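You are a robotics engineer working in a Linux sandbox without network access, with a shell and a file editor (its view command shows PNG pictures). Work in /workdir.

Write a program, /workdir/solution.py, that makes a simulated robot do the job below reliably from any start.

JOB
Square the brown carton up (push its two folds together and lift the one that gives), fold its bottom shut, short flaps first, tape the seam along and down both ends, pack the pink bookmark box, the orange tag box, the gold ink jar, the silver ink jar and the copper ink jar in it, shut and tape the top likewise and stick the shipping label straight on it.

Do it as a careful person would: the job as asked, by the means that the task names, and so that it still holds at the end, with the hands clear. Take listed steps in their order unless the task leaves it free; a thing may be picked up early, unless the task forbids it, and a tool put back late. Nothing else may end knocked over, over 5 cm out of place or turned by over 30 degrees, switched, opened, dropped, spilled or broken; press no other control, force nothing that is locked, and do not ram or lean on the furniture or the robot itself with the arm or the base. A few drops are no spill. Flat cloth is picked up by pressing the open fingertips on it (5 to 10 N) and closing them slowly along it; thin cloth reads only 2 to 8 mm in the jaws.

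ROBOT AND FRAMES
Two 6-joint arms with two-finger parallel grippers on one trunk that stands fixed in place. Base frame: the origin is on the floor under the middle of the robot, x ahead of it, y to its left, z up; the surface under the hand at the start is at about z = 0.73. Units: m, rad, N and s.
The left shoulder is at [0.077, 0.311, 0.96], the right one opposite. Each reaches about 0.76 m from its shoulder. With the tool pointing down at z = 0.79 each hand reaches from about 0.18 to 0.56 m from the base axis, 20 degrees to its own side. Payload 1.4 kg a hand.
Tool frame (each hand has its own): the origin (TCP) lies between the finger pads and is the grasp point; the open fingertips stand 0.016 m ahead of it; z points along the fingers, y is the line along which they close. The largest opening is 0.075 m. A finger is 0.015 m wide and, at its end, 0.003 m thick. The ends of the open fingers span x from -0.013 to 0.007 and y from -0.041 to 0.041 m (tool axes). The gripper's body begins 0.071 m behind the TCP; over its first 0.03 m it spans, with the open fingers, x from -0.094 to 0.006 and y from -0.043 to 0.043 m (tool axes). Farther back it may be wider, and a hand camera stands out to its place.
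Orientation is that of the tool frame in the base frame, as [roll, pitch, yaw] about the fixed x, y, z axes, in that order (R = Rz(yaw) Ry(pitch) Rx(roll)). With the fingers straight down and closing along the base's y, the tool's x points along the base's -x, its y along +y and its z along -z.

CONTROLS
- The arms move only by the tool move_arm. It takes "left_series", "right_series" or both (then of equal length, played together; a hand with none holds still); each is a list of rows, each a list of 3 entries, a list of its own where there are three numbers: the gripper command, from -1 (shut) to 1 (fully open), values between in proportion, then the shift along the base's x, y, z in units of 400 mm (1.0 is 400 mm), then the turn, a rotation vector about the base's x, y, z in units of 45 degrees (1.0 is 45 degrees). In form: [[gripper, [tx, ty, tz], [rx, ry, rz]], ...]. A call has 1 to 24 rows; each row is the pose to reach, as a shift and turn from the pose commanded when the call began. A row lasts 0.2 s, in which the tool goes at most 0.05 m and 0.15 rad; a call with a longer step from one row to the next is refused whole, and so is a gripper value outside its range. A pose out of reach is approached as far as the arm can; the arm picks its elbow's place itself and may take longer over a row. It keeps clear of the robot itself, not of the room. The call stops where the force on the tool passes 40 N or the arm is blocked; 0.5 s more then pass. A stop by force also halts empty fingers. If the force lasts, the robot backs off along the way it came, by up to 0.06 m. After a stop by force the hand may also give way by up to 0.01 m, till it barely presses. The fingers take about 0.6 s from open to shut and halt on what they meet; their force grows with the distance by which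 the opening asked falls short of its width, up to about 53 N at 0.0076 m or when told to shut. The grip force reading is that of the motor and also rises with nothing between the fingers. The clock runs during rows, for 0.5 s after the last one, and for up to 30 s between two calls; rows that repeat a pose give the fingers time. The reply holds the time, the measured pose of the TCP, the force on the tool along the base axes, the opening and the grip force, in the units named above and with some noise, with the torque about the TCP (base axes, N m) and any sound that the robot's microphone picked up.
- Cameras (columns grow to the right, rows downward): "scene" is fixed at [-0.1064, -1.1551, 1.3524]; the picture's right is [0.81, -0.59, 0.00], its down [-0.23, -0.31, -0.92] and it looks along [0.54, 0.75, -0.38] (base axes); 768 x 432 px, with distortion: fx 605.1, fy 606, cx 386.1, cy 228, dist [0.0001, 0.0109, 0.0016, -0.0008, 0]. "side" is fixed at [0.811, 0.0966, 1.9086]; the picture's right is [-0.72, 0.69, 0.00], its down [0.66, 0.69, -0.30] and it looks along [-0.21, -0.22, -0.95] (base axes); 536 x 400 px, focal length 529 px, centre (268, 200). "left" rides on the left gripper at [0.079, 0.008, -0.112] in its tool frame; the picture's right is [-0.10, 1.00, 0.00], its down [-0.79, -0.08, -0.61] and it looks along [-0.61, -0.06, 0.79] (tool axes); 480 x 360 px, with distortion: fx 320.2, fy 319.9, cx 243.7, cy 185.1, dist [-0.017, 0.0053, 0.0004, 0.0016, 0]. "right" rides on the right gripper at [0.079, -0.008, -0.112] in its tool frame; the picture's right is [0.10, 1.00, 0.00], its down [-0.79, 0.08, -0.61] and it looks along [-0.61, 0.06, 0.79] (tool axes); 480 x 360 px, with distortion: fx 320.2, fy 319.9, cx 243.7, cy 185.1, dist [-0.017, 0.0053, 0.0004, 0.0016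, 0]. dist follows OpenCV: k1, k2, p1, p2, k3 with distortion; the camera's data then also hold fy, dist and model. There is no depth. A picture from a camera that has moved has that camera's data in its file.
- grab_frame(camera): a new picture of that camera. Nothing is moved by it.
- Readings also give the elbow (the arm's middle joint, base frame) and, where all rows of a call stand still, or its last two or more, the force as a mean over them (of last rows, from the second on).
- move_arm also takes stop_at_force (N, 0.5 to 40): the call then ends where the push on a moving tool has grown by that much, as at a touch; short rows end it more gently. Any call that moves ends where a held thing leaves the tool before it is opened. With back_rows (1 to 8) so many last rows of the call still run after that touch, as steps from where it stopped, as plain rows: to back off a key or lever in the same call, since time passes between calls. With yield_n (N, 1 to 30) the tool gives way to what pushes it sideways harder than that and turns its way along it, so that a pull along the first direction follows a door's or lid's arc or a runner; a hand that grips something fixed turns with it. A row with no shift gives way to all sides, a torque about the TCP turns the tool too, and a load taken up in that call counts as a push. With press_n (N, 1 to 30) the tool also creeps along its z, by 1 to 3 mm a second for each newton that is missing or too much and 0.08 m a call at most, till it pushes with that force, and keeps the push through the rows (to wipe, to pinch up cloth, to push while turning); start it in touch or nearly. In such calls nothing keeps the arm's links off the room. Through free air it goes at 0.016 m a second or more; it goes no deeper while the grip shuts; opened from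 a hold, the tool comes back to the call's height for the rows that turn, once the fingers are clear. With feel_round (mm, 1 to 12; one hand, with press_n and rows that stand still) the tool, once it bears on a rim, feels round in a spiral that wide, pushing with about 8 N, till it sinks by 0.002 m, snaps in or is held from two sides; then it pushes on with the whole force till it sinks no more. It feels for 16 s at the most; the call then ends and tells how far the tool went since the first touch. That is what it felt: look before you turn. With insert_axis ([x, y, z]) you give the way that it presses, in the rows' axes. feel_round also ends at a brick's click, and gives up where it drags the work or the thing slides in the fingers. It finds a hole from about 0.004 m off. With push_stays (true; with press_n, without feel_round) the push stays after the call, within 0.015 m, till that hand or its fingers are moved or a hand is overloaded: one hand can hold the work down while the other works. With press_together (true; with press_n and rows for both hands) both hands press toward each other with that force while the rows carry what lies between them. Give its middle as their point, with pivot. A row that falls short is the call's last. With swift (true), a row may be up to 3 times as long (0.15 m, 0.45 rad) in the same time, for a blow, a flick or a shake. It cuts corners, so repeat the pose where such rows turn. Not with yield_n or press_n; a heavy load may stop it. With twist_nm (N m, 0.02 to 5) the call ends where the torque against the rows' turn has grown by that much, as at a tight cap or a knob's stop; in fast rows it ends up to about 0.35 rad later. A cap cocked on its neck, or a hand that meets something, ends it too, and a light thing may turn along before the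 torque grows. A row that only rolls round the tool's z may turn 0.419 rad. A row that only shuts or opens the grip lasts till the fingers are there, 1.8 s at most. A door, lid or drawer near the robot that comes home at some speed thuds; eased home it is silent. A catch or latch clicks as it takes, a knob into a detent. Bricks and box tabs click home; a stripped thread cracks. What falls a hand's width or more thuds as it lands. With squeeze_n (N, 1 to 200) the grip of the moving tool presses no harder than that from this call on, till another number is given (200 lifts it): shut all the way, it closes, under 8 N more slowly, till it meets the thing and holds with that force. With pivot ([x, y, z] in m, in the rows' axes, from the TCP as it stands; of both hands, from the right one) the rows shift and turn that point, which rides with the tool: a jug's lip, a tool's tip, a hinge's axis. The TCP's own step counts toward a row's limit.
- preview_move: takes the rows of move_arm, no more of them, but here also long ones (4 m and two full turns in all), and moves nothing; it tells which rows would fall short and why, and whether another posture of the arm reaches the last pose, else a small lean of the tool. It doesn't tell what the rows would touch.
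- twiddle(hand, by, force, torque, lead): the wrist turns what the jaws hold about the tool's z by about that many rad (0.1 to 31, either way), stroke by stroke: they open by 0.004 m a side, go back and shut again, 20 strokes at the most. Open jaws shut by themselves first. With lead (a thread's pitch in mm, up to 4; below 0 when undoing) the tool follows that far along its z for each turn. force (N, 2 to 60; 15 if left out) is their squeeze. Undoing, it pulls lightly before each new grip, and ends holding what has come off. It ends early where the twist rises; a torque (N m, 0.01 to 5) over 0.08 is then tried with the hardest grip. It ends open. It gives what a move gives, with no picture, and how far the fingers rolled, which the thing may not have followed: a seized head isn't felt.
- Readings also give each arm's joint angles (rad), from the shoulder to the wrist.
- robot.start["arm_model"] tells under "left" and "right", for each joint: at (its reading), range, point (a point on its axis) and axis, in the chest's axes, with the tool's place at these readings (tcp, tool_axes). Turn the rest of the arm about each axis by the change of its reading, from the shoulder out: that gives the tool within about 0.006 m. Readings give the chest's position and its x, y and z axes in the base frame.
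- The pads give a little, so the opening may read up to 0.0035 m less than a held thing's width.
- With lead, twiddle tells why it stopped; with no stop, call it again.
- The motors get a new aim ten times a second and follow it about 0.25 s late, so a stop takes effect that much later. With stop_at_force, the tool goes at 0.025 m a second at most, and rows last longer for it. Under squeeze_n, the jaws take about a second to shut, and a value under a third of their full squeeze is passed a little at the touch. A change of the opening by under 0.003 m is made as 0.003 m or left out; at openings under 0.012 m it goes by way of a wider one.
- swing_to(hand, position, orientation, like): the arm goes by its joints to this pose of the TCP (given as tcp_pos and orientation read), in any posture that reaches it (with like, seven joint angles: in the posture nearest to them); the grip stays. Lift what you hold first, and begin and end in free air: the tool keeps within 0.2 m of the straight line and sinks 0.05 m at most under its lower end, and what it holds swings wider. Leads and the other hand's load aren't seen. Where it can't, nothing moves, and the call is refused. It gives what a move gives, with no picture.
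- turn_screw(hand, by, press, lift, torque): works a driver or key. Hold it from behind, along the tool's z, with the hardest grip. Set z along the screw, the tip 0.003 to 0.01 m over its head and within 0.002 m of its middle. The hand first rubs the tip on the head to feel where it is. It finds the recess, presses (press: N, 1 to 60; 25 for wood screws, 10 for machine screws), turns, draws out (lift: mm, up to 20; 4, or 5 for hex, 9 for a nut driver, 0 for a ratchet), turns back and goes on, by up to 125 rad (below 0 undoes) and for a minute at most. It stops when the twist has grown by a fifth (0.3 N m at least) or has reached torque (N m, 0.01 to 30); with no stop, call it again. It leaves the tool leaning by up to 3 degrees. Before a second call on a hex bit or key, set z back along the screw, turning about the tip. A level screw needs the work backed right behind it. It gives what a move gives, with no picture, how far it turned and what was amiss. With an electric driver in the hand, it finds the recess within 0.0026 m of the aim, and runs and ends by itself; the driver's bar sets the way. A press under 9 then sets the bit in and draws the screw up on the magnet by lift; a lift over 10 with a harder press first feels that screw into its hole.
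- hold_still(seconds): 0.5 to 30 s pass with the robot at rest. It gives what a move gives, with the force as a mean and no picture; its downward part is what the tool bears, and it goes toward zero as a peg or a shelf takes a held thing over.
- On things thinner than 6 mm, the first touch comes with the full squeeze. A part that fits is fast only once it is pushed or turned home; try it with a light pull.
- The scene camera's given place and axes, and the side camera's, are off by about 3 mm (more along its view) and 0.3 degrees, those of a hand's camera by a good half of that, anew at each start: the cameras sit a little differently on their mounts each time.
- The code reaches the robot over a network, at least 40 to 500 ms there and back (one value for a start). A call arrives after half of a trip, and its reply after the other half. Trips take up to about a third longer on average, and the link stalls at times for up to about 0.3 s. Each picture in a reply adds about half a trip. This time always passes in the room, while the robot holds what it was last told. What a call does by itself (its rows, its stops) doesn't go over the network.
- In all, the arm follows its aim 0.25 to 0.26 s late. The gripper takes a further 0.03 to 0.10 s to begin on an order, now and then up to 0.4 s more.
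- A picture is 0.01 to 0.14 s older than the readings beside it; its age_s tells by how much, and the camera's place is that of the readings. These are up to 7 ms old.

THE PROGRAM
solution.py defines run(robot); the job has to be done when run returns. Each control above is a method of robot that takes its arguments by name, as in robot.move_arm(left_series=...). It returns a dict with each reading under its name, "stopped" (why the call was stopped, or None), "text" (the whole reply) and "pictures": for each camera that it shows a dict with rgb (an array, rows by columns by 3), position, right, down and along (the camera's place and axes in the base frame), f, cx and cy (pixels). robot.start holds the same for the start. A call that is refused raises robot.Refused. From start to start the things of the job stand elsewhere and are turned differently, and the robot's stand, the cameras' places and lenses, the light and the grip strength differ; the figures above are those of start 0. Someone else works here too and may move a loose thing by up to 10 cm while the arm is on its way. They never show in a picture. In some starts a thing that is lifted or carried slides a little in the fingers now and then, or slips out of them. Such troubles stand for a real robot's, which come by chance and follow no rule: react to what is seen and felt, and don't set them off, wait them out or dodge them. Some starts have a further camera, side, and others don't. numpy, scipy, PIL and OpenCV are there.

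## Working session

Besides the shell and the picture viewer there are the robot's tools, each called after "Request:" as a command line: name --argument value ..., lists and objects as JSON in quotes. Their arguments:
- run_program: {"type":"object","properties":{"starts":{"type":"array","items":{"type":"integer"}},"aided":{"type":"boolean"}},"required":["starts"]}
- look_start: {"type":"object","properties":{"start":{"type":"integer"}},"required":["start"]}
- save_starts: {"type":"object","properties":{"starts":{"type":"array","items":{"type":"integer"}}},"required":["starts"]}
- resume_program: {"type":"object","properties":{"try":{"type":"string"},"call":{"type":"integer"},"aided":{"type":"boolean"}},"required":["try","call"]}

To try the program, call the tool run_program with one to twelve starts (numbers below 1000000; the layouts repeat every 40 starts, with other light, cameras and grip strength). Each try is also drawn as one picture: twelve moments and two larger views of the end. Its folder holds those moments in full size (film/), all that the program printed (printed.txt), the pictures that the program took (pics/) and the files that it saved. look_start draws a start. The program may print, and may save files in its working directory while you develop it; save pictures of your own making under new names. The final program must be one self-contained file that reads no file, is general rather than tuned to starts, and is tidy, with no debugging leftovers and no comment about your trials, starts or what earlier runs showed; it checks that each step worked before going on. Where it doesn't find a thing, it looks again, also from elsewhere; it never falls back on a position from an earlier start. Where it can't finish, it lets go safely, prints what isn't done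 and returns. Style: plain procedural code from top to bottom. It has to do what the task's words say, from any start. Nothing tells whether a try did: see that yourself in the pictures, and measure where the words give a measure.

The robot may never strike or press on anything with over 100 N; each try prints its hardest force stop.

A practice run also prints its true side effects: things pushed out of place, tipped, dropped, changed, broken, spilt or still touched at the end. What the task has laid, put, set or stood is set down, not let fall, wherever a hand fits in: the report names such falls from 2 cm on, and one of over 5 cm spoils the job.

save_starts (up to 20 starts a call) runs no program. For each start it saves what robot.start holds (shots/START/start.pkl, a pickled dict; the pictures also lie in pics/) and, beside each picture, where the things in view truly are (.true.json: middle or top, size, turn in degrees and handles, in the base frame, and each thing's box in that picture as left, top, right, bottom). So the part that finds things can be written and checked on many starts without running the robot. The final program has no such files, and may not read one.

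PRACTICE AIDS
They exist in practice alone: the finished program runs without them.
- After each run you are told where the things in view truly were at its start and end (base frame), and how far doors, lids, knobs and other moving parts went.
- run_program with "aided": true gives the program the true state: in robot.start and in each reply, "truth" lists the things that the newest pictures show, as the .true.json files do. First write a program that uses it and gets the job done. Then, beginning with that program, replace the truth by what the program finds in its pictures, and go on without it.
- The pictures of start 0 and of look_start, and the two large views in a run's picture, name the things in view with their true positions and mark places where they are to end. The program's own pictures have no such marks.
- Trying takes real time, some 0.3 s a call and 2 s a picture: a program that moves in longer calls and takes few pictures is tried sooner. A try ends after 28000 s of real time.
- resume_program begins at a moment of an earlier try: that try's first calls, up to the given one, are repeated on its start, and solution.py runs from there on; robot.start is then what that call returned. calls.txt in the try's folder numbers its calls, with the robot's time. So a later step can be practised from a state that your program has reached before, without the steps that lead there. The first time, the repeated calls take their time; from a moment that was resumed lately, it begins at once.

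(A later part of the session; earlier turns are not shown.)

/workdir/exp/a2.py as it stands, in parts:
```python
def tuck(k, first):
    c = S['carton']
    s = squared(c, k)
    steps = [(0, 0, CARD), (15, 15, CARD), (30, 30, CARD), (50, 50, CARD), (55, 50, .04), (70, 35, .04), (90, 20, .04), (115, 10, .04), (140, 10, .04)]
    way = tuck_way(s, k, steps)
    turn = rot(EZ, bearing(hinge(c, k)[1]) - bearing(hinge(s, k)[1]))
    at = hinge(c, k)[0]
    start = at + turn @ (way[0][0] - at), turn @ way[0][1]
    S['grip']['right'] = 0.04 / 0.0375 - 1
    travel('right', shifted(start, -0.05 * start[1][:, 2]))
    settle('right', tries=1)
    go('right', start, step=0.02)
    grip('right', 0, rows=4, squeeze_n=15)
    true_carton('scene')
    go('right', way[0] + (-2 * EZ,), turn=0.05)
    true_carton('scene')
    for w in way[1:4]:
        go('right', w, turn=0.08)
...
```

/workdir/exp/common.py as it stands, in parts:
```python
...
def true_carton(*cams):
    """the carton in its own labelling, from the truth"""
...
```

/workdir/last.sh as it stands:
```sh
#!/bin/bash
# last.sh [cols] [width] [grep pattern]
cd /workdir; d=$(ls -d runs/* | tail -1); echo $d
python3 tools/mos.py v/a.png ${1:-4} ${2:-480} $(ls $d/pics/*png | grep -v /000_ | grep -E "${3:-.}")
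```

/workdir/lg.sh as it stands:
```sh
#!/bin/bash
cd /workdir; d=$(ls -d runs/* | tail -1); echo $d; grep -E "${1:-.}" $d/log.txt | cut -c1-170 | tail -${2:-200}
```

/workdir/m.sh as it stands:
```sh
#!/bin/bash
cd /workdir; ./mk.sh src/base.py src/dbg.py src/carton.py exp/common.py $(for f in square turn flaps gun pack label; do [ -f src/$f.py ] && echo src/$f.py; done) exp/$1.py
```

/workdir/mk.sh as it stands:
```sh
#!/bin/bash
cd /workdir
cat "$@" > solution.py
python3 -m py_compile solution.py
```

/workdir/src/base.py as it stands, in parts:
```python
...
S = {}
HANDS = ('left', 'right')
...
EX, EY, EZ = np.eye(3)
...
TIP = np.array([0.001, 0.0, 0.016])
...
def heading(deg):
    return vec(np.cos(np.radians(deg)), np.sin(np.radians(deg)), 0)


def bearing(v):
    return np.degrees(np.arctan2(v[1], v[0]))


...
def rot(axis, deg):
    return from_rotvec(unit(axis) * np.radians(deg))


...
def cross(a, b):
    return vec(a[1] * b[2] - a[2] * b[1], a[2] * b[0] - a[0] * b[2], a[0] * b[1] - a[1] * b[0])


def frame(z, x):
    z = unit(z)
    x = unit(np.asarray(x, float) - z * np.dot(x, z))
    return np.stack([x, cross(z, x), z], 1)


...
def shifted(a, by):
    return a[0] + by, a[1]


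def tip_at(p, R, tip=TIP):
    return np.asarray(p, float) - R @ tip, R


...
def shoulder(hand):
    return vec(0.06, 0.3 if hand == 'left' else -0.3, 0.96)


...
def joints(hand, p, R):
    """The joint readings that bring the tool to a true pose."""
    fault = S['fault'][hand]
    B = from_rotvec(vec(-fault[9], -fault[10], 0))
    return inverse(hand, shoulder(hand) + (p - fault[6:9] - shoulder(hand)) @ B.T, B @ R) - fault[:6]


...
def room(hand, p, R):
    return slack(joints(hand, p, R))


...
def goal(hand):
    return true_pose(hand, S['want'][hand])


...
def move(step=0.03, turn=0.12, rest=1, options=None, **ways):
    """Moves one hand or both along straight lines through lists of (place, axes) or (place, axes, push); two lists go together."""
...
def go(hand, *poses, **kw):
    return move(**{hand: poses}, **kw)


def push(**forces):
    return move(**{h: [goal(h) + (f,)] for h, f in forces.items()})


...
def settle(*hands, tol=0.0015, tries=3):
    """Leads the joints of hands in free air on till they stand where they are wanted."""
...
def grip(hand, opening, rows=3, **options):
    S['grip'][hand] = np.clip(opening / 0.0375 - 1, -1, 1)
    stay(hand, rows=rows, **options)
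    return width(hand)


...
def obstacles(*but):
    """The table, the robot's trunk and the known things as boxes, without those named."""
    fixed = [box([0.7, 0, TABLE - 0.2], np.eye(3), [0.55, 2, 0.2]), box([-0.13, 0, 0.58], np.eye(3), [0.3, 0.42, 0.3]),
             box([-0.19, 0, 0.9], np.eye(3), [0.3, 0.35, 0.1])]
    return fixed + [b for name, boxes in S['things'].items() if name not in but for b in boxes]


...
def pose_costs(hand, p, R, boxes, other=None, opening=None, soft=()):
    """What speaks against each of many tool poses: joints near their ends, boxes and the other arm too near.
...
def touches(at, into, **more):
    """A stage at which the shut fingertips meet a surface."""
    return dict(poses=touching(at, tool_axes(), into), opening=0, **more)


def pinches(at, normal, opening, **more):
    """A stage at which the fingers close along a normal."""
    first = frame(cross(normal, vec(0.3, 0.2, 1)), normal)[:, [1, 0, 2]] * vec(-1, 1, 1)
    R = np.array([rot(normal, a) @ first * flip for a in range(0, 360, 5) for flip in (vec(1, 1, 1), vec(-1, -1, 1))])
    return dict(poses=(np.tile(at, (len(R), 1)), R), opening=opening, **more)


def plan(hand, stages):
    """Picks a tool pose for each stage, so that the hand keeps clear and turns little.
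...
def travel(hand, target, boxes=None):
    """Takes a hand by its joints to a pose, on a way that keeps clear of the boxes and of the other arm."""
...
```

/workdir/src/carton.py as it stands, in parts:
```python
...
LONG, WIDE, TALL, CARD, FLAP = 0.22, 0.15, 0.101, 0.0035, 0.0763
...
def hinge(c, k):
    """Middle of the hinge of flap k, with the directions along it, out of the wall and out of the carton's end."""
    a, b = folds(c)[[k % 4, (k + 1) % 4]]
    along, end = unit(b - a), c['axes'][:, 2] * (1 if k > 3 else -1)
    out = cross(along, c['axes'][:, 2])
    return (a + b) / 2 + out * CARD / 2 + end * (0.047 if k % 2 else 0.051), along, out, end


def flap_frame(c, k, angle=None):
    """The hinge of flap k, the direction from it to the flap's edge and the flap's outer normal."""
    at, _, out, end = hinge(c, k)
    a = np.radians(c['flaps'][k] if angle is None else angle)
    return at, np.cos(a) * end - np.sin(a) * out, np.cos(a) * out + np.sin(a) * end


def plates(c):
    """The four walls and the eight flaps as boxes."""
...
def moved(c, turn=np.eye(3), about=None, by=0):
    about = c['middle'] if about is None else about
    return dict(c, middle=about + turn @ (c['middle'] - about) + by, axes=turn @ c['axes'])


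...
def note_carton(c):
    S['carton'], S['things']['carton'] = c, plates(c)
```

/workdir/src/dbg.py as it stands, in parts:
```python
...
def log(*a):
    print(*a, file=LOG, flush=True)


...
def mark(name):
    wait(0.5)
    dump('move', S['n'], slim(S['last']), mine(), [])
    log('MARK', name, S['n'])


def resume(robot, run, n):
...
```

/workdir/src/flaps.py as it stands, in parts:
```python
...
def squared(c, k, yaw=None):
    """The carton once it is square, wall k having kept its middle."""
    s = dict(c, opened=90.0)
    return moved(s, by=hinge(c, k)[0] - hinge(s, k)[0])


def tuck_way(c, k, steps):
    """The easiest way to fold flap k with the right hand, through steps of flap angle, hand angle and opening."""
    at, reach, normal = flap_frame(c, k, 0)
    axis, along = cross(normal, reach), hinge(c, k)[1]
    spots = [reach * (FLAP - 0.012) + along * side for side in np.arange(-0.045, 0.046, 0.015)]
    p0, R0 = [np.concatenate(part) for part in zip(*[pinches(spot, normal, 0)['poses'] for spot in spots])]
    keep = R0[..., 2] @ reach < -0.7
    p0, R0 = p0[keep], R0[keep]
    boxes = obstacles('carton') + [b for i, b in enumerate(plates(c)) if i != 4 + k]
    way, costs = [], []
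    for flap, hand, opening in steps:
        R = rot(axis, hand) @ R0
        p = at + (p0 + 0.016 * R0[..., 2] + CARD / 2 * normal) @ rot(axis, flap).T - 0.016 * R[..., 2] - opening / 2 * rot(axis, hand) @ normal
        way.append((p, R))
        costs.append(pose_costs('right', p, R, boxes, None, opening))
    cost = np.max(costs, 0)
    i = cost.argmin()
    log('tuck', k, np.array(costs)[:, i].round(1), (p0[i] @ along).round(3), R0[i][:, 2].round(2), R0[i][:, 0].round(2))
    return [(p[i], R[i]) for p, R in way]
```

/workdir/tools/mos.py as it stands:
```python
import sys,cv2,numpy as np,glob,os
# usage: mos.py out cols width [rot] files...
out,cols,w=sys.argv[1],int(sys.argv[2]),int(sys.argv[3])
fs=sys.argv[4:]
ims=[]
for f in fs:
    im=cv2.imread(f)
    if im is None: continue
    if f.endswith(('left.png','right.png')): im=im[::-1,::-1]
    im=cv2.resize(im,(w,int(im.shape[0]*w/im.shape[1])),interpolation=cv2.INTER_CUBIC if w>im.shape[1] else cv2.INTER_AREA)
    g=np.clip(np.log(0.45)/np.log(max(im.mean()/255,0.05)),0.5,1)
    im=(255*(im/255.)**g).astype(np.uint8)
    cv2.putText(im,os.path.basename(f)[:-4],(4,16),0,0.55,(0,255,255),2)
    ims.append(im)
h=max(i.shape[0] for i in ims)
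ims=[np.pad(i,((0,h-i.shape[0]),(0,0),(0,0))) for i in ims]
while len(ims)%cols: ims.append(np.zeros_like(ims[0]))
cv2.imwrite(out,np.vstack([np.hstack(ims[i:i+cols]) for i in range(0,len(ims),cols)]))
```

```bash
cd /workdir && python3 - <<'EOF'
s=open('src/flaps.py').read()
a=s.index('def tuck_way')
s=s[:a]+'''def tuck_way(c, k, steps):
    """The easiest way to fold flap k with the right hand, through steps of flap angle, hand angle and opening."""
    s = squared(c, k)
    at, reach, normal = flap_frame(s, k, 0)
    axis, along = cross(normal, reach), hinge(s, k)[1]
    spots = [reach * (FLAP - 0.012) + along * side for side in np.arange(-0.045, 0.046, 0.015)]
    p0, R0 = [np.concatenate(part) for part in zip(*[pinches(spot, normal, 0)['poses'] for spot in spots])]
    keep = R0[..., 2] @ reach < -0.6
    p0, R0 = p0[keep], R0[keep]
    now = rot(EZ, bearing(hinge(c, k)[1]) - bearing(along)) @ rot(axis, c['flaps'][k])
    way = [(at + (p0 - back * R0[..., 2]) @ now.T, now @ R0) for back in (0.045, 0)]
    costs = [pose_costs('right', p, R, obstacles('carton') + plates(c), None, 0.04) for p, R in way]
    boxes = obstacles('carton') + [b for i, b in enumerate(plates(s)) if i != 4 + k]
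    for flap, hand, opening in steps:
        R = rot(axis, hand) @ R0
        p = at + (p0 + 0.016 * R0[..., 2] + CARD / 2 * normal) @ rot(axis, flap).T - 0.016 * R[..., 2] - opening / 2 * rot(axis, hand) @ normal
        way.append((p, R))
        costs.append(pose_costs('right', p, R, boxes, None, opening))
    i = np.max(costs, 0).argmin()
    log('tuck', k, np.array(costs)[:, i].round(1), (p0[i] @ along).round(3), R0[i][:, 2].round(2), R0[i][:, 0].round(2))
    return [(p[i], R[i]) for p, R in way]
'''
open('src/flaps.py','w').write(s)
s=open('exp/a2.py').read()
s=s.replace("""    way = tuck_way(s, k, steps)
    turn = rot(EZ, bearing(hinge(c, k)[1]) - bearing(hinge(s, k)[1]))
    at = hinge(c, k)[0]
    start = at + turn @ (way[0][0] - at), turn @ way[0][1]
""","    near, start, *way = tuck_way(c, k, steps)\n").replace("shifted(start, -0.05 * start[1][:, 2])","near")
open('exp/a2.py','w').write(s)
EOF
./m.sh a2 && python3 tools/dry.py 037_start37 64; grep -E "tuck|travel|Trouble" /tmp/dry/log.txt
```

```text
dry ok 68 calls 150 s
tuck 1 [0.6 0.  0.2 0.  0.  1.5 1.5 1.5 1.5 1.5 2.5] 0.03 [ 0.27  0.22 -0.94] [-0.73 -0.59 -0.35]
travel right 0.003 [0.02  0.007]
tuck 3 [0.  0.  0.  0.  0.  1.3 1.6 1.2 1.2 1.2 5.4] -0.015 [ 0.39  0.32 -0.86] [-0.67 -0.55 -0.5 ]
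travel right 0.002 [0.024 0.005]
```

Request:
resume_program --try "037_start37" --call 64 --aided true

```text
start 37: the program ran to its end; ended at 170 s after 68 calls; force stops 0; side effects: carton front bottom is still touched; picture: runs/039_start37/film.png
truly, at the start (base frame, m): brown carton middle [0.46, -0.155, 0.732], turned -90.0 degrees; pink bookmark box middle [0.385, 0.105, 0.746], turned -90.0 degrees; brown carton inside top [0.415, -0.155, 0.808], turned -90.0 degrees; orange tag box middle [0.47, 0.105, 0.75], turned -90.0 degrees; gold ink jar middle [0.548, 0.169, 0.754], turned -90.0 degrees; silver ink jar middle [0.548, 0.105, 0.754], turned -90.0 degrees; copper ink jar middle [0.548, 0.041, 0.754], turned -90.0 degrees; shipping label middle [0.677, 0.04, 0.805], turned -90.0 degrees; brown carton left bottom flap middle [0.375, -0.12, 0.738], turned to 0.0 degrees (shut 90.0, open 0.0); brown carton front bottom flap middle [0.371, -0.155, 0.732], turned to 0.0 degrees (shut 90.0, open 0.0); brown carton left wall middle [0.46, -0.12, 0.738], turned to 2.0 degrees (shut 90.0, open 0.0); brown carton back bottom flap middle [0.371, -0.305, 0.741], turned to 0.0 degrees (shut 90.0, open 0.0); brown carton right bottom flap middle [0.375, -0.34, 0.734], turned to -0.0 degrees (shut 90.0, open 0.0); brown carton back wall middle [0.46, -0.305, 0.741], turned to 178.0 degrees (shut 90.0, open 0.0); brown carton left top flap middle [0.545, -0.12, 0.738], turned to 0.0 degrees (shut 90.0, open 0.0); brown carton right wall middle [0.46, -0.34, 0.734], turned to 2.0 degrees (shut 90.0, open 0.0)
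truly, at the end (base frame, m): brown carton middle [0.359, -0.274, 0.854], turned 54.0 degrees; pink bookmark box middle [0.385, 0.105, 0.746], turned -90.0 degrees; brown carton inside top [0.302, -0.232, 0.907], turned 54.0 degrees; orange tag box middle [0.47, 0.105, 0.75], turned -90.0 degrees; gold ink jar middle [0.548, 0.169, 0.754], turned -90.0 degrees; silver ink jar middle [0.548, 0.105, 0.754], turned -90.0 degrees; copper ink jar middle [0.548, 0.041, 0.754], turned -90.0 degrees; shipping label middle [0.677, 0.04, 0.805], turned -90.0 degrees; brown carton right top flap middle [0.361, -0.127, 0.778], turned to 1.3 degrees (shut 90.0, open 0.0); brown carton right bottom flap middle [0.379, -0.137, 0.947], turned to -3.2 degrees (shut 90.0, open 0.0); brown carton right wall middle [0.369, -0.132, 0.863], turned to 84.0 degrees (shut 90.0, open 0.0); brown carton front bottom flap middle [0.369, -0.281, 0.942], turned to -1.6 degrees (shut 90.0, open 0.0); brown carton back bottom flap middle [0.255, -0.177, 0.96], turned to 0.0 degrees (shut 90.0, open 0.0); brown carton back top flap middle [0.237, -0.164, 0.784], turned to -1.2 degrees (shut 90.0, open 0.0); brown carton back wall middle [0.246, -0.171, 0.872], turned to 96.0 degrees (shut 90.0, open 0.0); brown carton front top flap middle [0.346, -0.264, 0.767], turned to 9.4 degrees (shut 90.0, open 0.0)
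truly, parts that move: brown carton left bottom flap turns from 90 (shut) to 0 (open) degrees: 0 at the start, -0.8 to 64 on the way, 39.1 at the end; brown carton front bottom flap turns from 90 (shut) to 0 (open) degrees: 0 at the start, -3.8 to 0.2 on the way, -1.6 at the end; brown carton left wall turns from 90 (shut) to 0 (open) degrees: 2 at the start, 2 to 88.5 on the way, 88.5 at the end; brown carton back bottom flap turns from 90 (shut) to 0 (open) degrees: 0 at the start, 0 to 0 on the way, 0 at the end; brown carton right bottom flap turns from 90 (shut) to 0 (open) degrees: -0 at the start, -15 to 5 on the way, -3.2 at the end; brown carton back wall turns from 90 (shut) to 0 (open) degrees: 178 at the start, 87.1 to 178 on the way, 96 at the end; brown carton left top flap turns from 90 (shut) to 0 (open) degrees: 0 at the start, 0 to 0 on the way, 0 at the end; brown carton right wall turns from 90 (shut) to 0 (open) degrees: 2 at the start, 2 to 92.9 on the way, 84 at the end
```

```bash
cd /workdir && ./lg.sh . 120; ./last.sh 6 320 scene
```

```text
runs/039_start37
resumed 037_start37 64 99.8
  #65 r [ 390. -143. 1009.] e [-2.  1.  1.] F [ 0. -0. -3.] w35.1/0 
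tuck 1 [0.6 0.  0.2 0.  0.  1.5 1.5 1.5 1.5 1.5 2.5] 0.03 [ 0.27  0.22 -0.94] [-0.73 -0.59 -0.35]
travel right 0.003 [0.02  0.007]
  #66 r [ 510. -327.  995.] e [-2. -3.  0.] F [-5.  1. -3.] w39.9/0 
  #67 r [ 512. -323.  996.] e [1. 1. 2.] F [-3. -1. -1.] w39.9/0 
  #68 r [ 526. -316.  953.] e [1. 1. 1.] F [ 0. -1.  1.] w39.9/0 
  #69 r [ 527. -316.  949.] e [ 2.  1. -3.] F [-2. -1.  2.] w2.9/18 
   > #70 carton [ 478. -218.  856.] u [ 0.63 -0.78 -0.  ] w [-0.  0. -1.] open 77 [ 0. -0.  0.  2.  1.  0.  0. -0.] fit 0.8 n15
  #71 r [ 529. -320.  949.] e [ 1.  2. -3.] F [-4.  1. -1.] w2.9/19 
   > #72 carton [ 465. -224.  856.] u [ 0.73 -0.69 -0.  ] w [-0.  0. -1.] open 82 [ 0. -1.  0.  2.  1.  0.  0. -0.] fit 0.8 n14
  #73 r [ 519. -311.  948.] e [-2.  1. -2.] F [4. 0. 4.] w3.2/19 
   > #74 carton [ 462. -225.  856.] u [ 0.73 -0.69 -0.  ] w [-0.  0. -1.] open 83 [ 0. 13.  0.  2.  1.  0.  0. -0.] fit 0.8 n14
  #75 r [ 511. -302.  944.] e [-2.  1. -2.] F [4. 1. 4.] w3.2/19 
   > #76 carton [ 462. -225.  856.] u [ 0.72 -0.69 -0.  ] w [-0.  0. -1.] open 83 [-1. 27.  0.  2.  1.  0.  0. -0.] fit 0.9 n14
  #77 r [ 503. -291.  934.] e [-2.  1. -1.] F [1. 0. 4.] w3.2/19 
   > #78 carton [ 462. -223.  856.] u [ 0.72 -0.69 -0.  ] w [-0.  0. -1.] open 83 [-4. 48.  0.  2.  1.  0.  0. -0.] fit 0.8 n14
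  #79 r [ 505. -293.  937.] e [ 0. -0.  2.] F [3. 2. 0.] w40.1/0 
   > #80 carton [ 457. -216.  856.] u [ 0.72 -0.69 -0.  ] w [-0.  0. -1.] open 84 [-1. 26.  0.  2.  1.  0.  0. -0.] fit 0.9 n14
  #81 r [ 490. -297.  977.] e [ 0. -0. -1.] F [-4.  0. -2.] w40.1/0 
   > #82 carton [ 456. -216.  856.] u [ 0.73 -0.69 -0.  ] w [-0.  0. -1.] open 84 [-1. 21.  0.  1.  1.  0.  0. -0.] fit 0.9 n14
  #83 r [ 504. -294.  934.] e [-1. -1. -1.] F [3. 0. 0.] w40.1/0 
   > #84 carton [ 449. -207.  856.] u [ 0.73 -0.68 -0.  ] w [-0.  0. -1.] open 83 [-1. 21.  0.  1.  2.  0.  0. -0.] fit 0.8 n14
  #85 r [ 498. -285.  923.] e [ 3. -4.  6.] F [2. 0. 4.] w40.3/1 
   > #86 carton [ 450. -207.  856.] u [ 0.73 -0.68 -0.  ] w [-0.  0. -1.] open 83 [-1. 32.  0.  1.  2.  0.  0. -0.] fit 0.8 n14
  #87 r [ 494. -277.  916.] e [ 5. -3.  6.] F [-3. -1.  1.] w40.3/1 
   > #88 carton [ 449. -207.  856.] u [ 0.73 -0.68 -0.  ] w [ 0.  0. -1.] open 83 [-2. 33.  0.  1.  2.  0.  0. -0.] fit 0.7 n14
  #89 r [ 494. -275.  907.] e [ 9. -5.  9.] F [-3. -1.  1.] w40.3/1 
   > #90 carton [ 444. -200.  856.] u [ 0.73 -0.69 -0.  ] w [ 0.  0. -1.] open 82 [-2. 24.  0.  1.  1.  0.  0.  0.] fit 1.0 n14
  #91 r [ 499. -281.  899.] e [ 12. -10.  19.] F [-4.  0.  6.] w40.1/1 
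   > #92 carton [ 445. -203.  859.] u [ 0.73 -0.68 -0.03] w [-0.02  0.02 -1.  ] open 82 [-2. 19.  0.  1.  1.  0.  0.  0.] fit 0.7 n14
  #93 r [ 519. -295.  895.] e [ 24. -14.  32.] F [-1. -1. 11.] w40.3/2 
   > #94 carton [ 458. -218.  874.] u [ 0.73 -0.65 -0.18] w [-0.12  0.14 -0.98] open 82 [-2. 32.  0.  1.  1.  0.  0.  0.] fit 0.7 n14
  #96 r [ 485. -272.  953.] e [-1. -2. -5.] F [-1. -1. -2.] w40.1/0 
   > #98 carton [ 436. -204.  856.] u [ 0.74 -0.67 -0.  ] w [-0.  0. -1.] open 78 [-2. 19.  0.  1.  1.  0. -0.  2.] fit 0.8 n16
   > #101 carton [ 436. -204.  856.] u [ 0.74 -0.67 -0.  ] w [-0.  0. -1.] open 78 [-2. 19.  0.  1.  1.  0. -0.  2.] fit 0.8 n16
tuck 3 [0.  0.  0.  0.  0.  2.  2.3 1.4 1.4 1.4 7.8] -0.015 [ 0.34  0.38 -0.86] [-0.58 -0.64 -0.51]
travel right 0.003 [-0.001  0.004]
  #102 r [ 343. -152. 1004.] e [13. -3. 12.] F [ 3. -1.  4.] w40.1/1 
  #103 r [ 332. -152.  988.] e [ 2. -4. -4.] F [ 0. -2.  4.] w40.1/1 
  #104 r [ 337. -136.  946.] e [-11.  -2.  -7.] F [-0. -1.  1.] w40.1/0 
  #105 r [ 337. -135.  944.] e [-11.  -1.  -9.] F [ 0. -0.  2.] w0.0/0 
   > #106 carton [ 283. -224.  855.] u [-0.58 -0.81  0.  ] w [ 0.02 -0.02 -1.  ] open 84 [-1. 19.  0. -2.  1.  0. -1.  2.] fit 0.6 n15
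  #107 r [ 334. -139.  939.] e [-14.  -5. -14.] F [-4. -1. -2.] w0.0/0 
   > #108 carton [ 284. -224.  854.] u [-0.56 -0.83 -0.01] w [ 0.04 -0.02 -1.  ] open 84 [-1. 19.  0. -2.  1.  0. -1.  1.] fit 0.8 n15
  #109 r [ 349. -148.  944.] e [-9. -5. -8.] F [-4.  0. -2.] w0.0/0 
   > #110 carton [ 286. -223.  854.] u [-0.55 -0.83 -0.01] w [ 0.03 -0.01 -1.  ] open 84 [-1. 19.  0. -2.  1.  0. -1.  1.] fit 0.8 n15
  #111 r [ 363. -155.  938.] e [-4. -4. -9.] F [-3.  1. -1.] w0.0/0 
   > #112 carton [ 291. -223.  854.] u [-0.53 -0.85 -0.  ] w [ 0.02 -0.01 -1.  ] open 84 [-1. 19.  0. -1.  1.  0. -1.  1.] fit 0.7 n15
  #113 r [ 378. -158.  955.] e [ 1.  2. 19.] F [-3.  1. 10.] w0.0/0 
   > #114 carton [ 304. -231.  862.] u [-0.53 -0.85 -0.  ] w [-0.07  0.04 -1.  ] open 84 [-1. 19.  0. -2.  1.  0. -1.  1.] fit 0.8 n15
  #115 r [ 388. -166.  934.] e [ 1.  4. 16.] F [-1.  1.  8.] w39.9/0 
   > #116 carton [ 323. -246.  873.] u [-0.57 -0.82  0.  ] w [-0.29  0.2  -0.93] open 93 [-2. 42.  0. -6.  6.  0. -1.  1.] fit 0.6 n17
  #117 r [ 392. -176.  913.] e [-3.  0.  3.] F [ 4. -0.  4.] w39.9/0 
   > #118 carton [ 320. -245.  873.] u [-0.58 -0.82 -0.  ] w [-0.29  0.2  -0.94] open 90 [-2. 39.  0. -5.  6.  0. -1.  1.] fit 0.7 n17
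  #119 r [ 395. -178.  904.] e [-4.  2.  6.] F [3. 0. 6.] w39.9/0 
   > #120 carton [ 317. -237.  870.] u [-0.58 -0.81  0.  ] w [-0.24  0.17 -0.96] open 87 [-2. 39.  0. -5.  7.  0. -1.  1.] fit 0.7 n15
  #121 r [ 397. -172.  894.] e [ 0.  7. 15.] F [3. 2. 9.] w39.9/0 
   > #122 carton [ 312. -233.  864.] u [-0.58 -0.82 -0.  ] w [-0.15  0.11 -0.98] open 86 [ -2.  39.   0. -11.  14.   0.  -1.   1.] fit 0.7 n15
  #123 r [ 388. -165.  885.] e [ 0.  5. 23.] F [ 1.  2. 16.] w39.9/0 
   > #124 carton [ 309. -231.  858.] u [-0.58 -0.81 -0.01] w [-0.07  0.07 -0.99] open 86 [ -2.  39.   0. -15.  21.   0.  -1.   1.] fit 0.9 n15
  #126 r [ 397. -181.  956.] e [-3. -0. -2.] F [-0.  0. -1.] w39.9/0 
   > #128 carton [ 303. -223.  863.] u [-0.59 -0.81 -0.  ] w [-0.1   0.07 -0.99] open 84 [-2. 39.  0. -3.  9.  0. -1.  1.] fit 0.8 n15
   > #131 carton [ 303. -222.  863.] u [-0.59 -0.8   0.  ] w [-0.1   0.07 -0.99] open 84 [-2. 39.  0. -3.  9.  0. -1.  1.] fit 0.7 n15
MARK short 132
runs/039_start37
```

```bash
cd /workdir && cp src/flaps.py old/flaps_v2.py && cat > src/flaps.py <<'EOF'


# ---------------------------------------------------------------- folding the flaps

def bent(c, flaps, angle):
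    angles = c['flaps'].copy()
    angles[list(flaps)] = angle
    return dict(c, flaps=angles)


def squared(c, k):
    """The carton once it is square, the long wall of flap k having stayed."""
    s = dict(c, opened=90.0)
    return moved(s, by=hinge(c, k)[0] - hinge(s, k)[0])


def flap_stage(c, k, side, radius=0.055):
    """The shut fingertips on the outside of flap k, side being the shift along its hinge."""
    at, reach, normal = flap_frame(c, k)
    boxes = plates(c)
    return touches(at + radius * reach + CARD / 2 * normal + side * hinge(c, k)[1], -normal,
                   boxes=obstacles('carton') + boxes[:4 + k] + boxes[5 + k:], soft=[boxes[4 + k]])


def steady(k):
    """The left hand takes the carton by a long flap, clear of the short flaps' way."""
    c = S['carton']
    at, reach, normal = flap_frame(c, k)
    along = hinge(c, k)[1] * np.sign(hinge(c, k)[1] @ (shoulder('left') - at))
    spots = [at + reach * (FLAP - 0.01) + along * side for side in (-0.01, 0.01, 0.025, 0.04)]
    p, R = [np.concatenate(part) for part in zip(*[pinches(spot, normal, 0)['poses'] for spot in spots])]
    swept = [plates(bent(c, [j], angle))[4 + j] for j in (k // 4 * 4 + 1, k // 4 * 4 + 3) for angle in (0, 15, 30, 45, 60)]
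    cost = sum(pose_costs('left', p - back * R[..., 2], R, obstacles(), None, 0.035) for back in (0, 0.05)) + pose_costs('left', p, R, swept, None, CARD)
    i = cost.argmin()
    log('steady', k, cost[i].round(1), ((p[i] - at) @ along).round(3), R[i][:, 2].round(2), R[i][:, 0].round(2))
    S['grip']['left'] = 0.035 / 0.0375 - 1
    travel('left', (p[i] - 0.05 * R[i][:, 2], R[i]))
    settle('left', tries=1)
    go('left', (p[i], R[i]), step=0.02)
    grip('left', 0, rows=4, squeeze_n=25)


def press_flaps(flap, ways, states):
    """Takes the hands along their ways, which fold one flap each through these states."""
    normal = {h: [flap_frame(s, k)[2] for s in states] for h, k in flap.items()}
    for hand in flap:
        S['grip'][hand] = -1
        travel(hand, shifted(ways[hand][0], 0.025 * normal[hand][0]))
    settle(*flap, tries=1)
    for i in range(len(states)):
        move(**{h: [ways[h][i] + (-min(i, 2) * normal[h][i],)] for h in flap}, step=0.012, turn=0.1, rest=0)
        true_carton('scene')
    note_carton(states[-1])


def let_rise(ways, count):
    """Goes back over the last poses of a fold, a little above them, so that the flaps spring back gently."""
    move(**{h: [shifted(p, 0.008 * (i + 1) * EZ) + (np.zeros(3),) for i, p in enumerate(way[-2:-2 - count:-1])] for h, way in ways.items()}, step=0.012, turn=0.1, rest=0)
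    move(**{h: [shifted(goal(h), 0.03 * EZ - 0.03 * goal(h)[1][:, 2])] for h in ways})


def fold_short(k, held, sides):
    c = S['carton']
    angles = (c['flaps'][k], 25, 50, 75, 95, 118)
    states = [c] + [bent(squared(c, held), [k], a) for a in angles[1:]]
    toward = np.sign((hinge(c, held)[0] - c['middle']) @ hinge(c, k)[1])
    options = [plan('right', [dict(flap_stage(s, k, toward * side), other=S['want']['left']) for s in states]) for side in sides]
    way, cost = min(options, key=lambda o: o[1])
    log('short', k, [round(float(o[1]), 1) for o in options], [(R[:, 2].round(1), R[:, 0].round(1)) for p, R in way[::len(states) - 1]])
    press_flaps({'right': k}, {'right': way}, states)
    let_rise({'right': way}, 1)
    note_carton(true_carton('scene', 'side'))


def fold_long(end):
    c = S['carton']
    angles, best = (0, 25, 50, 72, 92), (np.inf,)
    states = [bent(c, (4 * end, 4 * end + 2), a) for a in angles]
    toward = c['axes'][:, 0] * np.sign(c['axes'][:, 0] @ (shoulder('left') - c['middle']))
    for flap in (dict(left=4 * end, right=4 * end + 2), dict(right=4 * end, left=4 * end + 2)):
        for side in (0.03, 0.06):
            ways, total, other = {}, 0, [None] * len(angles)
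            for hand in HANDS:
                k = flap[hand]
                ways[hand], cost = plan(hand, [dict(flap_stage(s, k, side * toward @ hinge(c, k)[1], 0.05), other=q) for s, q in zip(states, other)])
                total += cost
                other = [joints(hand, *p) for p in ways[hand] or []] or other
            log('long', flap, side, round(total, 1))
            best = min(best, (total, flap, ways), key=lambda b: b[0])
    press_flaps(best[1], best[2], states)
    push(left=-4 * EZ, right=-4 * EZ)
    true_carton('scene')
    let_rise(best[2], 2)
    note_carton(true_carton('scene', 'side'))
EOF
cat > exp/a2.py <<'EOF'

def run(robot):
    resume(robot, '037_start37', 64)
    go('right', shifted(goal('right'), .03 * EZ))
    steady(2)
    note_carton(true_carton('scene', 'side'))
    fold_short(1, 2, (0.045, 0.035))
    fold_short(3, 2, (0, -0.02, -0.035))
    grip('left', 0.035, squeeze_n=200)
    go('left', shifted(goal('left'), -0.05 * goal('left')[1][:, 2]))
    note_carton(true_carton('scene', 'side'))
    mark('short')
    fold_long(0)
    mark('long')
EOF
./m.sh a2 && python3 tools/dry.py 037_start37 64; grep -E "steady|short|long|travel|Trouble" /tmp/dry/log.txt
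```

```text
steady 2 0.0 0.01 [ 0.54 -0.66 -0.53] [-0.34  0.41 -0.85]
travel left -0.0 [ 0.02  -0.052]
short 1 [3.9, 3.5] [(array([ 0.3, -0. , -0.9]), array([-0.9, -0.3, -0.3])), (array([ 0.1,  0.2, -1. ]), array([-0.9, -0.3, -0.1]))]
travel right 0.003 [-0.049  0.015]Traceback (most recent call last):
  File "/workdir/tools/dry.py", line 43, in <module>
    runpy.run_path('/workdir/solution.py')['run'](r)
    ~~~~~~~~~~~~~~~~~~~~~~~~~~~~~~~~~~~~~~~~~~~~~^^^
  File "/workdir/solution.py", line 940, in run
    fold_short(1, 2, (0.045, 0.035))
    ~~~~~~~~~~^^^^^^^^^^^^^^^^^^^^^^
  File "/workdir/solution.py", line 910, in fold_short
    let_rise({'right': way}, 1)
    ~~~~~~~~^^^^^^^^^^^^^^^^^^^
  File "/workdir/solution.py", line 898, in let_rise
    move(**{h: [shifted(goal(h), 0.03 * EZ - 0.03 * goal(h)[1][:, 2])] for h in ways})
    ~~~~^^^^^^^^^^^^^^^^^^^^^^^^^^^^^^^^^^^^^^^^^^^^^^^^^^^^^^^^^^^^^^^^^^^^^^^^^^^^^^
  File "/workdir/solution.py", line 261, in move
    return play({h: path + path[-1:] * rest for h, path in plan.items()}, **(options or {}))
  File "/workdir/solution.py", line 217, in play
    raise Trouble('a pose is out of the %s arm\'s reach' % h)
<run_path>.Trouble: a pose is out of the right arm's reach
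```

```bash
cd /workdir && python3 - <<'EOF'
s=open('src/base.py').read()
s+='''

def withdraw(hand, by):
    """Shifts the fingertips, leaning the tool as far as the arm needs to get there."""
    p, R = goal(hand)
    axis = cross(p - shoulder(hand), EZ)
    poses = [tip_at(p + R @ TIP + by, rot(axis, lean) @ R) for lean in (0, 6, -6, 12, -12, 18, 26, 34)]
    go(hand, max(poses, key=lambda pose: min(room(hand, *pose), 0.15)) + (np.zeros(3),))


def park(hand):
    side = 1 if hand == 'left' else -1
    way = heading(-35 if hand == 'left' else -25)
    travel(hand, tip_at(shoulder(hand) + 0.33 * way + 0.03 * EZ, frame(0.5 * way - EZ, -way)))
'''.replace("    side = 1 if hand == 'left' else -1\n","")
open('src/base.py','w').write(s)
s=open('src/flaps.py').read()
s=s.replace("    move(**{h: [shifted(goal(h), 0.03 * EZ - 0.03 * goal(h)[1][:, 2])] for h in ways})\n","    for hand in ways:\n        withdraw(hand, 0.06 * EZ - 0.02 * goal(hand)[1][:, 2])\n")
open('src/flaps.py','w').write(s)
s=open('exp/a2.py').read()
s=s.replace("    steady(2)","    park('right')\n    steady(2)")
open('exp/a2.py','w').write(s)
EOF
./m.sh a2 && python3 tools/dry.py 037_start37 64; grep -E "steady|short|long|travel|Trouble" /tmp/dry/log.txt
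```

```text
travel right 0.003 [0.02  0.134]
steady 2 0.0 0.01 [ 0.54 -0.66 -0.53] [-0.34  0.41 -0.85]
travel left 0.002 [ 0.02  -0.001]
short 1 [3.9, 3.5] [(array([ 0.3, -0. , -0.9]), array([-0.9, -0.3, -0.3])), (array([ 0.1,  0.2, -1. ]), array([-0.9, -0.3, -0.1]))]
travel right 0.003 [0.115 0.015]
short 3 [inf, 101.2, 82.1] [(array([ 0.9, -0.5, -0. ]), array([-0.1, -0.1, -1. ])), (array([ 0.9, -0.5, -0.2]), array([-0.1,  0.2, -1. ]))]
travel right -0.079 [0.02  0.007]Traceback (most recent call last):
  File "/workdir/tools/dry.py", line 43, in <module>
    runpy.run_path('/workdir/solution.py')['run'](r)
    ~~~~~~~~~~~~~~~~~~~~~~~~~~~~~~~~~~~~~~~~~~~~~^^^
  File "/workdir/solution.py", line 956, in run
    fold_short(3, 2, (0, -0.02, -0.035))
    ~~~~~~~~~~^^^^^^^^^^^^^^^^^^^^^^^^^^
  File "/workdir/solution.py", line 923, in fold_short
    press_flaps({'right': k}, {'right': way}, states)
    ~~~~~~~~~~~^^^^^^^^^^^^^^^^^^^^^^^^^^^^^^^^^^^^^^
  File "/workdir/solution.py", line 900, in press_flaps
    travel(hand, shifted(ways[hand][0], 0.025 * normal[hand][0]))
    ~~~~~~^^^^^^^^^^^^^^^^^^^^^^^^^^^^^^^^^^^^^^^^^^^^^^^^^^^^^^^
  File "/workdir/solution.py", line 463, in travel
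    raise Trouble('the %s arm finds no free way' % hand)
<run_path>.Trouble: the right arm finds no free way
```

```bash
cd /workdir && sed -i 's/steady(2)/steady(0)/; s/fold_short(1, 2, (0.045, 0.035))/fold_short(3, 0, (0.04, 0.03, 0.02, 0, -0.02))/; s/fold_short(3, 2, (0, -0.02, -0.035))/fold_short(1, 0, (0.03, 0, -0.03))/' exp/a2.py && ./m.sh a2 && python3 tools/dry.py 037_start37 64; grep -E "steady|short|long|travel|Trouble" /tmp/dry/log.txt
```

```text
dry ok 71 calls 159 s
travel right 0.003 [0.02  0.134]
steady 0 0.0 0.025 [ 0.57 -0.69 -0.45] [-0.29  0.35 -0.89]
travel left 0.003 [ 0.02  -0.003]
short 3 [4.5, 1.8, 1.5, 2.1, 1.4] [(array([ 0.3,  0.2, -0.9]), array([-0.8,  0.6, -0.1])), (array([ 0.,  0., -1.]), array([-0.8,  0.6,  0. ]))]
travel right 0.002 [0.135 0.004]
short 1 [0.3, 0.2, 0.3] [(array([ 0.4, -0.2, -0.9]), array([-0.7,  0.6, -0.5])), (array([ 0.4, -0.2, -0.9]), array([-0.7,  0.6, -0.5]))]
travel right 0.003 [0.014 0.01 ]
MARK short 114
long {'left': 0, 'right': 2} 0.03 3.0
long {'left': 0, 'right': 2} 0.06 18.3
long {'right': 0, 'left': 2} 0.03 4.5
long {'right': 0, 'left': 2} 0.06 21.1
travel left 0.003 [-0.003 -0.001]
travel right 0.002 [0.036 0.019]
MARK long 135
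```

Request:
resume_program --try "037_start37" --call 64 --aided true

```text
start 37: the program crashed; ended at 160 s after 51 calls; force stops 0; side effects: none; picture: runs/040_start37/film.png
truly, at the start (base frame, m): brown carton middle [0.46, -0.155, 0.732], turned -90.0 degrees; pink bookmark box middle [0.385, 0.105, 0.746], turned -90.0 degrees; brown carton inside top [0.415, -0.155, 0.808], turned -90.0 degrees; orange tag box middle [0.47, 0.105, 0.75], turned -90.0 degrees; gold ink jar middle [0.548, 0.169, 0.754], turned -90.0 degrees; silver ink jar middle [0.548, 0.105, 0.754], turned -90.0 degrees; copper ink jar middle [0.548, 0.041, 0.754], turned -90.0 degrees; shipping label middle [0.677, 0.04, 0.805], turned -90.0 degrees; brown carton left bottom flap middle [0.375, -0.12, 0.738], turned to 0.0 degrees (shut 90.0, open 0.0); brown carton front bottom flap middle [0.371, -0.155, 0.732], turned to 0.0 degrees (shut 90.0, open 0.0); brown carton left wall middle [0.46, -0.12, 0.738], turned to 2.0 degrees (shut 90.0, open 0.0); brown carton back bottom flap middle [0.371, -0.305, 0.741], turned to 0.0 degrees (shut 90.0, open 0.0); brown carton right bottom flap middle [0.375, -0.34, 0.734], turned to -0.0 degrees (shut 90.0, open 0.0); brown carton back wall middle [0.46, -0.305, 0.741], turned to 178.0 degrees (shut 90.0, open 0.0); brown carton left top flap middle [0.545, -0.12, 0.738], turned to 0.0 degrees (shut 90.0, open 0.0); brown carton right wall middle [0.46, -0.34, 0.734], turned to 2.0 degrees (shut 90.0, open 0.0)
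truly, at the end (base frame, m): brown carton middle [0.548, -0.182, 0.856], turned 130.0 degrees; pink bookmark box middle [0.385, 0.105, 0.746], turned -90.0 degrees; brown carton inside top [0.489, -0.231, 0.901], turned 130.0 degrees; orange tag box middle [0.47, 0.105, 0.75], turned -90.0 degrees; gold ink jar middle [0.548, 0.169, 0.754], turned -90.0 degrees; silver ink jar middle [0.548, 0.105, 0.754], turned -90.0 degrees; copper ink jar middle [0.548, 0.041, 0.754], turned -90.0 degrees; shipping label middle [0.677, 0.04, 0.805], turned -90.0 degrees; brown carton front bottom flap middle [0.548, -0.182, 0.945], turned to 0.6 degrees (shut 90.0, open 0.0); brown carton right bottom flap middle [0.405, -0.123, 0.941], turned to -1.2 degrees (shut 90.0, open 0.0); brown carton right wall middle [0.405, -0.124, 0.856], turned to 71.0 degrees (shut 90.0, open 0.0); brown carton back bottom flap middle [0.405, -0.238, 0.945], turned to -0.3 degrees (shut 90.0, open 0.0); brown carton left bottom flap middle [0.548, -0.295, 0.941], turned to 1.3 degrees (shut 90.0, open 0.0); brown carton back wall middle [0.405, -0.238, 0.856], turned to 109.0 degrees (shut 90.0, open 0.0); brown carton left wall middle [0.548, -0.296, 0.856], turned to 71.0 degrees (shut 90.0, open 0.0); brown carton front top flap middle [0.548, -0.182, 0.768], turned to 0.4 degrees (shut 90.0, open 0.0)
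truly, parts that move: brown carton left bottom flap turns from 90 (shut) to 0 (open) degrees: 0 at the start, 0 to 7.1 on the way, 1.3 at the end; brown carton front bottom flap turns from 90 (shut) to 0 (open) degrees: 0 at the start, -0.9 to 0.6 on the way, 0.6 at the end; brown carton left wall turns from 90 (shut) to 0 (open) degrees: 2 at the start, 2 to 76.9 on the way, 71 at the end; brown carton back bottom flap turns from 90 (shut) to 0 (open) degrees: 0 at the start, -0.3 to 0 on the way, -0.3 at the end; brown carton right bottom flap turns from 90 (shut) to 0 (open) degrees: -0 at the start, -6.9 to 1.5 on the way, -1.2 at the end; brown carton back wall turns from 90 (shut) to 0 (open) degrees: 178 at the start, 103.1 to 178 on the way, 109 at the end; brown carton left top flap turns from 90 (shut) to 0 (open) degrees: 0 at the start, -0.3 to 0 on the way, -0.3 at the end; brown carton right wall turns from 90 (shut) to 0 (open) degrees: 2 at the start, 2 to 76.9 on the way, 71 at the end
Traceback (most recent call last):
  File "solution.py", line 961, in run
    fold_long(0)
    ~~~~~~~~~^^^
  File "solution.py", line 943, in fold_long
    press_flaps(best[1], best[2], states)
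    ~~~~~~~~~~~^^^^^^^^^^^^^^^^^^^^^^^^^^
  File "solution.py", line 900, in press_flaps
    travel(hand, shifted(ways[hand][0], 0.025 * normal[hand][0]))
    ~~~~~~^^^^^^^^^^^^^^^^^^^^^^^^^^^^^^^^^^^^^^^^^^^^^^^^^^^^^^^
  File "solution.py", line 465, in travel
    raise Trouble('the %s arm was stopped on its way' % hand)
<run_path>.Trouble: the right arm was stopped on its way
```

```bash
cd /workdir && ./lg.sh . 120; ./last.sh 6 320 scene
```

```text
runs/040_start37
resumed 037_start37 64 99.8
  #65 r [ 390. -143. 1009.] e [-2.  1.  1.] F [ 0. -0. -3.] w35.1/0 
travel right 0.003 [0.02  0.134]
  #66 r [ 358. -438.  988.] e [-1.  1. -2.] F [-2.  1. -2.] w35.1/0 
steady 0 0.0 0.025 [ 0.57 -0.69 -0.45] [-0.29  0.35 -0.89]
travel left 0.003 [ 0.02  -0.003]
  #67 l [ 469. -113. 1016.] e [-42.  29.  28.] F [-2.  3. -2.] w35.1/0 
  #68 l [ 510. -140.  981.] e [-1.  2. -7.] F [-2.  4. -1.] w35.1/0 
  #69 l [ 513. -144.  990.] e [ 2. -2.  2.] F [ 1.  2. -0.] w35.1/0 
  #70 l [ 542. -176.  971.] e [3. 1. 6.] F [-4.  4. -2.] w35.1/0 
  #71 l [ 541. -176.  972.] e [ 2. -0.  6.] F [-3.  5. -0.] w2.9/25 
   > #73 carton [ 479. -217.  856.] u [ 0.63 -0.78 -0.  ] w [ 0.  0. -1.] open 77 [ 0.  0.  0.  2.  1.  0.  0. -0.] fit 0.9 n14
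short 3 [5.1, 2.0, 2.3, 4.0, 2.4] [(array([ 0.6,  0.2, -0.8]), array([-0.5,  0.9, -0.1])), (array([ 0.2,  0.4, -0.9]), array([-0.8,  0.6,  0.1]))]
travel right 0.001 [ 0.135 -0.001]
  #74 r [426. -96. 957.] e [ 3. -7. -2.] F [ 0. -2.  2.] w0.0/45 
  #75 r [422. -93. 955.] e [-1. -4. -4.] F [-3. -3. -0.] w0.0/44 
  #76 r [ 432. -111.  957.] e [-2.  1. -1.] F [-3. -1. -2.] w0.0/44 
   > #77 carton [ 473. -197.  857.] u [ 0.62 -0.79 -0.  ] w [-0. -0. -1.] open 62 [ 1.  0.  0. -2.  1.  0.  0. -0.] fit 0.7 n14
  #78 r [ 451. -141.  952.] e [-2. -1. -4.] F [-2. -0. -1.] w0.0/45 
   > #79 carton [ 476. -208.  856.] u [ 0.62 -0.78 -0.  ] w [-0.  0. -1.] open 70 [ 0.  0.  0. -2.  1.  0.  0. -0.] fit 0.9 n14
  #80 r [ 468. -164.  934.] e [ 2. -8. -9.] F [-4.  0. -1.] w0.0/45 
   > #81 carton [ 476. -208.  856.] u [ 0.62 -0.78 -0.  ] w [-0.  0. -1.] open 70 [ 0.  0.  0. -2.  1.  0.  0. -0.] fit 0.8 n14
  #82 r [ 476. -170.  913.] e [ 1. -4. -9.] F [-5.  0. -1.] w0.0/45 
   > #83 carton [ 476. -208.  856.] u [ 0.62 -0.78 -0.  ] w [-0.  0. -1.] open 70 [ 0.  0. -0. -2.  1.  0.  0. -0.] fit 0.9 n14
  #84 r [ 469. -171.  892.] e [-7. -2. -9.] F [0. 0. 2.] w0.0/45 
   > #85 carton [ 476. -209.  856.] u [ 0.62 -0.78 -0.  ] w [-0.  0. -1.] open 70 [ 0.  0. -0. -2.  1.  0.  0. -0.] fit 0.9 n14
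  #86 r [ 463. -167.  876.] e [-10.  -1.  -6.] F [-0. -1.  1.] w0.0/45 
   > #87 carton [ 476. -209.  856.] u [ 0.62 -0.78 -0.  ] w [-0.  0. -1.] open 70 [ 0.  0. -0. -2.  1.  0.  0. -0.] fit 0.8 n15
  #88 r [ 473. -168.  905.] e [-3.  0. -4.] F [-0.  0. -2.] w0.0/45 
  #89 r [ 469. -177.  985.] e [-2. -0. -2.] F [-1.  1. -2.] w0.0/45 
   > #91 carton [ 476. -209.  856.] u [ 0.62 -0.78 -0.  ] w [ 0.  0. -1.] open 70 [ 0.  0. -0. -2.  1.  0.  0. -0.] fit 0.9 n14
short 1 [0.2, 0.2, 0.3] [(array([ 0.5, -0. , -0.9]), array([-0.7,  0.6, -0.4])), (array([ 0.5, -0. , -0.9]), array([-0.7,  0.6, -0.4]))]
travel right 0.003 [0.009 0.018]
  #92 r [ 583. -317.  954.] e [-1.  1. -4.] F [-6. -0. -2.] w0.0/44 
  #93 r [ 586. -320.  955.] e [ 2. -1. -3.] F [6. 0. 1.] w0.0/45 
  #94 r [ 576. -299.  953.] e [ 0. -4. -5.] F [ 6. -1.  2.] w0.0/45 
   > #95 carton [ 477. -211.  856.] u [ 0.62 -0.78  0.  ] w [ 0. -0. -1.] open 71 [ 0.  3. -0. -2.  1.  0.  0. -0.] fit 0.9 n14
  #96 r [ 574. -294.  953.] e [ 3. -5. -3.] F [ 5. -2.  2.] w0.0/44 
   > #97 carton [ 476. -209.  856.] u [ 0.62 -0.78  0.  ] w [-0. -0. -1.] open 70 [ 0.  6. -0. -2.  1.  0.  0. -0.] fit 0.8 n14
  #98 r [ 572. -288.  953.] e [ 14. -17.   9.] F [ 7. -3.  3.] w0.0/45 
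   > #99 carton [ 473. -204.  856.] u [ 0.62 -0.78  0.  ] w [ 0. -0. -1.] open 65 [-1.  7. -0. -2.  1.  0.  0. -0.] fit 0.9 n14
  #100 r [ 573. -287.  952.] e [ 23. -27.  29.] F [ 4. -6.  7.] w0.0/45 
   > #101 carton [ 473. -202.  856.] u [ 0.62 -0.78  0.  ] w [ 0. -0. -1.] open 64 [-1.  7. -0. -1.  1.  0.  0. -0.] fit 0.8 n14
  #102 r [ 558. -275.  918.] e [ 11. -18.  16.] F [ 1. -2.  5.] w0.0/45 
   > #103 carton [ 473. -172.  856.] u [ 0.63 -0.78  0.  ] w [ 0.  0. -1.] open 41 [-1.  4. -0. -1.  1.  0.  0. -0.] fit 0.8 n15
  #104 r [ 561. -273.  903.] e [ 11. -12.  23.] F [-1. -2.  8.] w0.0/45 
   > #105 carton [ 475. -169.  856.] u [ 0.64 -0.77  0.  ] w [ 0.  0. -1.] open 39 [-1.  3. -0. -1.  3. -0.  0. -0.] fit 0.8 n15
  #106 r [ 549. -269.  911.] e [  1. -12.   0.] F [-0. -1. -2.] w0.0/45 
  #107 r [ 538. -264.  984.] e [ 1. -7. -4.] F [-0. -0. -2.] w0.0/45 
   > #109 carton [ 479. -210.  857.] u [ 0.64 -0.76 -0.  ] w [-0.01 -0.   -1.  ] open 71 [ 0.  1. -0. -1.  1. -0.  0. -0.] fit 0.7 n14
  #110 l [ 543. -176.  972.] e [4. 1. 6.] F [-1.  2. -0.] w34.9/0 
  #111 l [ 511. -143.  986.] e [ 0. -1. -2.] F [ 3. -4.  0.] w34.9/0 
   > #113 carton [ 477. -210.  856.] u [ 0.64 -0.77  0.  ] w [ 0. -0. -1.] open 71 [ 1.  1. -0. -1.  1. -0.  0. -0.] fit 0.9 n14
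MARK short 114
long {'left': 0, 'right': 2} 0.03 4.4
long {'left': 0, 'right': 2} 0.06 inf
long {'right': 0, 'left': 2} 0.03 1.9
long {'right': 0, 'left': 2} 0.06 17.7
travel right 0.002 [ 0.029 -0.026]
  #115 r [ 557. -141.  983.] e [ 3. -4. 26.] F [-4. -2.  2.] w0.0/45 
     ! right hand out of reach, approached as far as the arm can: row 17 (row 17: the arm would meet the other arm; short by 0.008 m and 0.035 rad)
runs/040_start37
```

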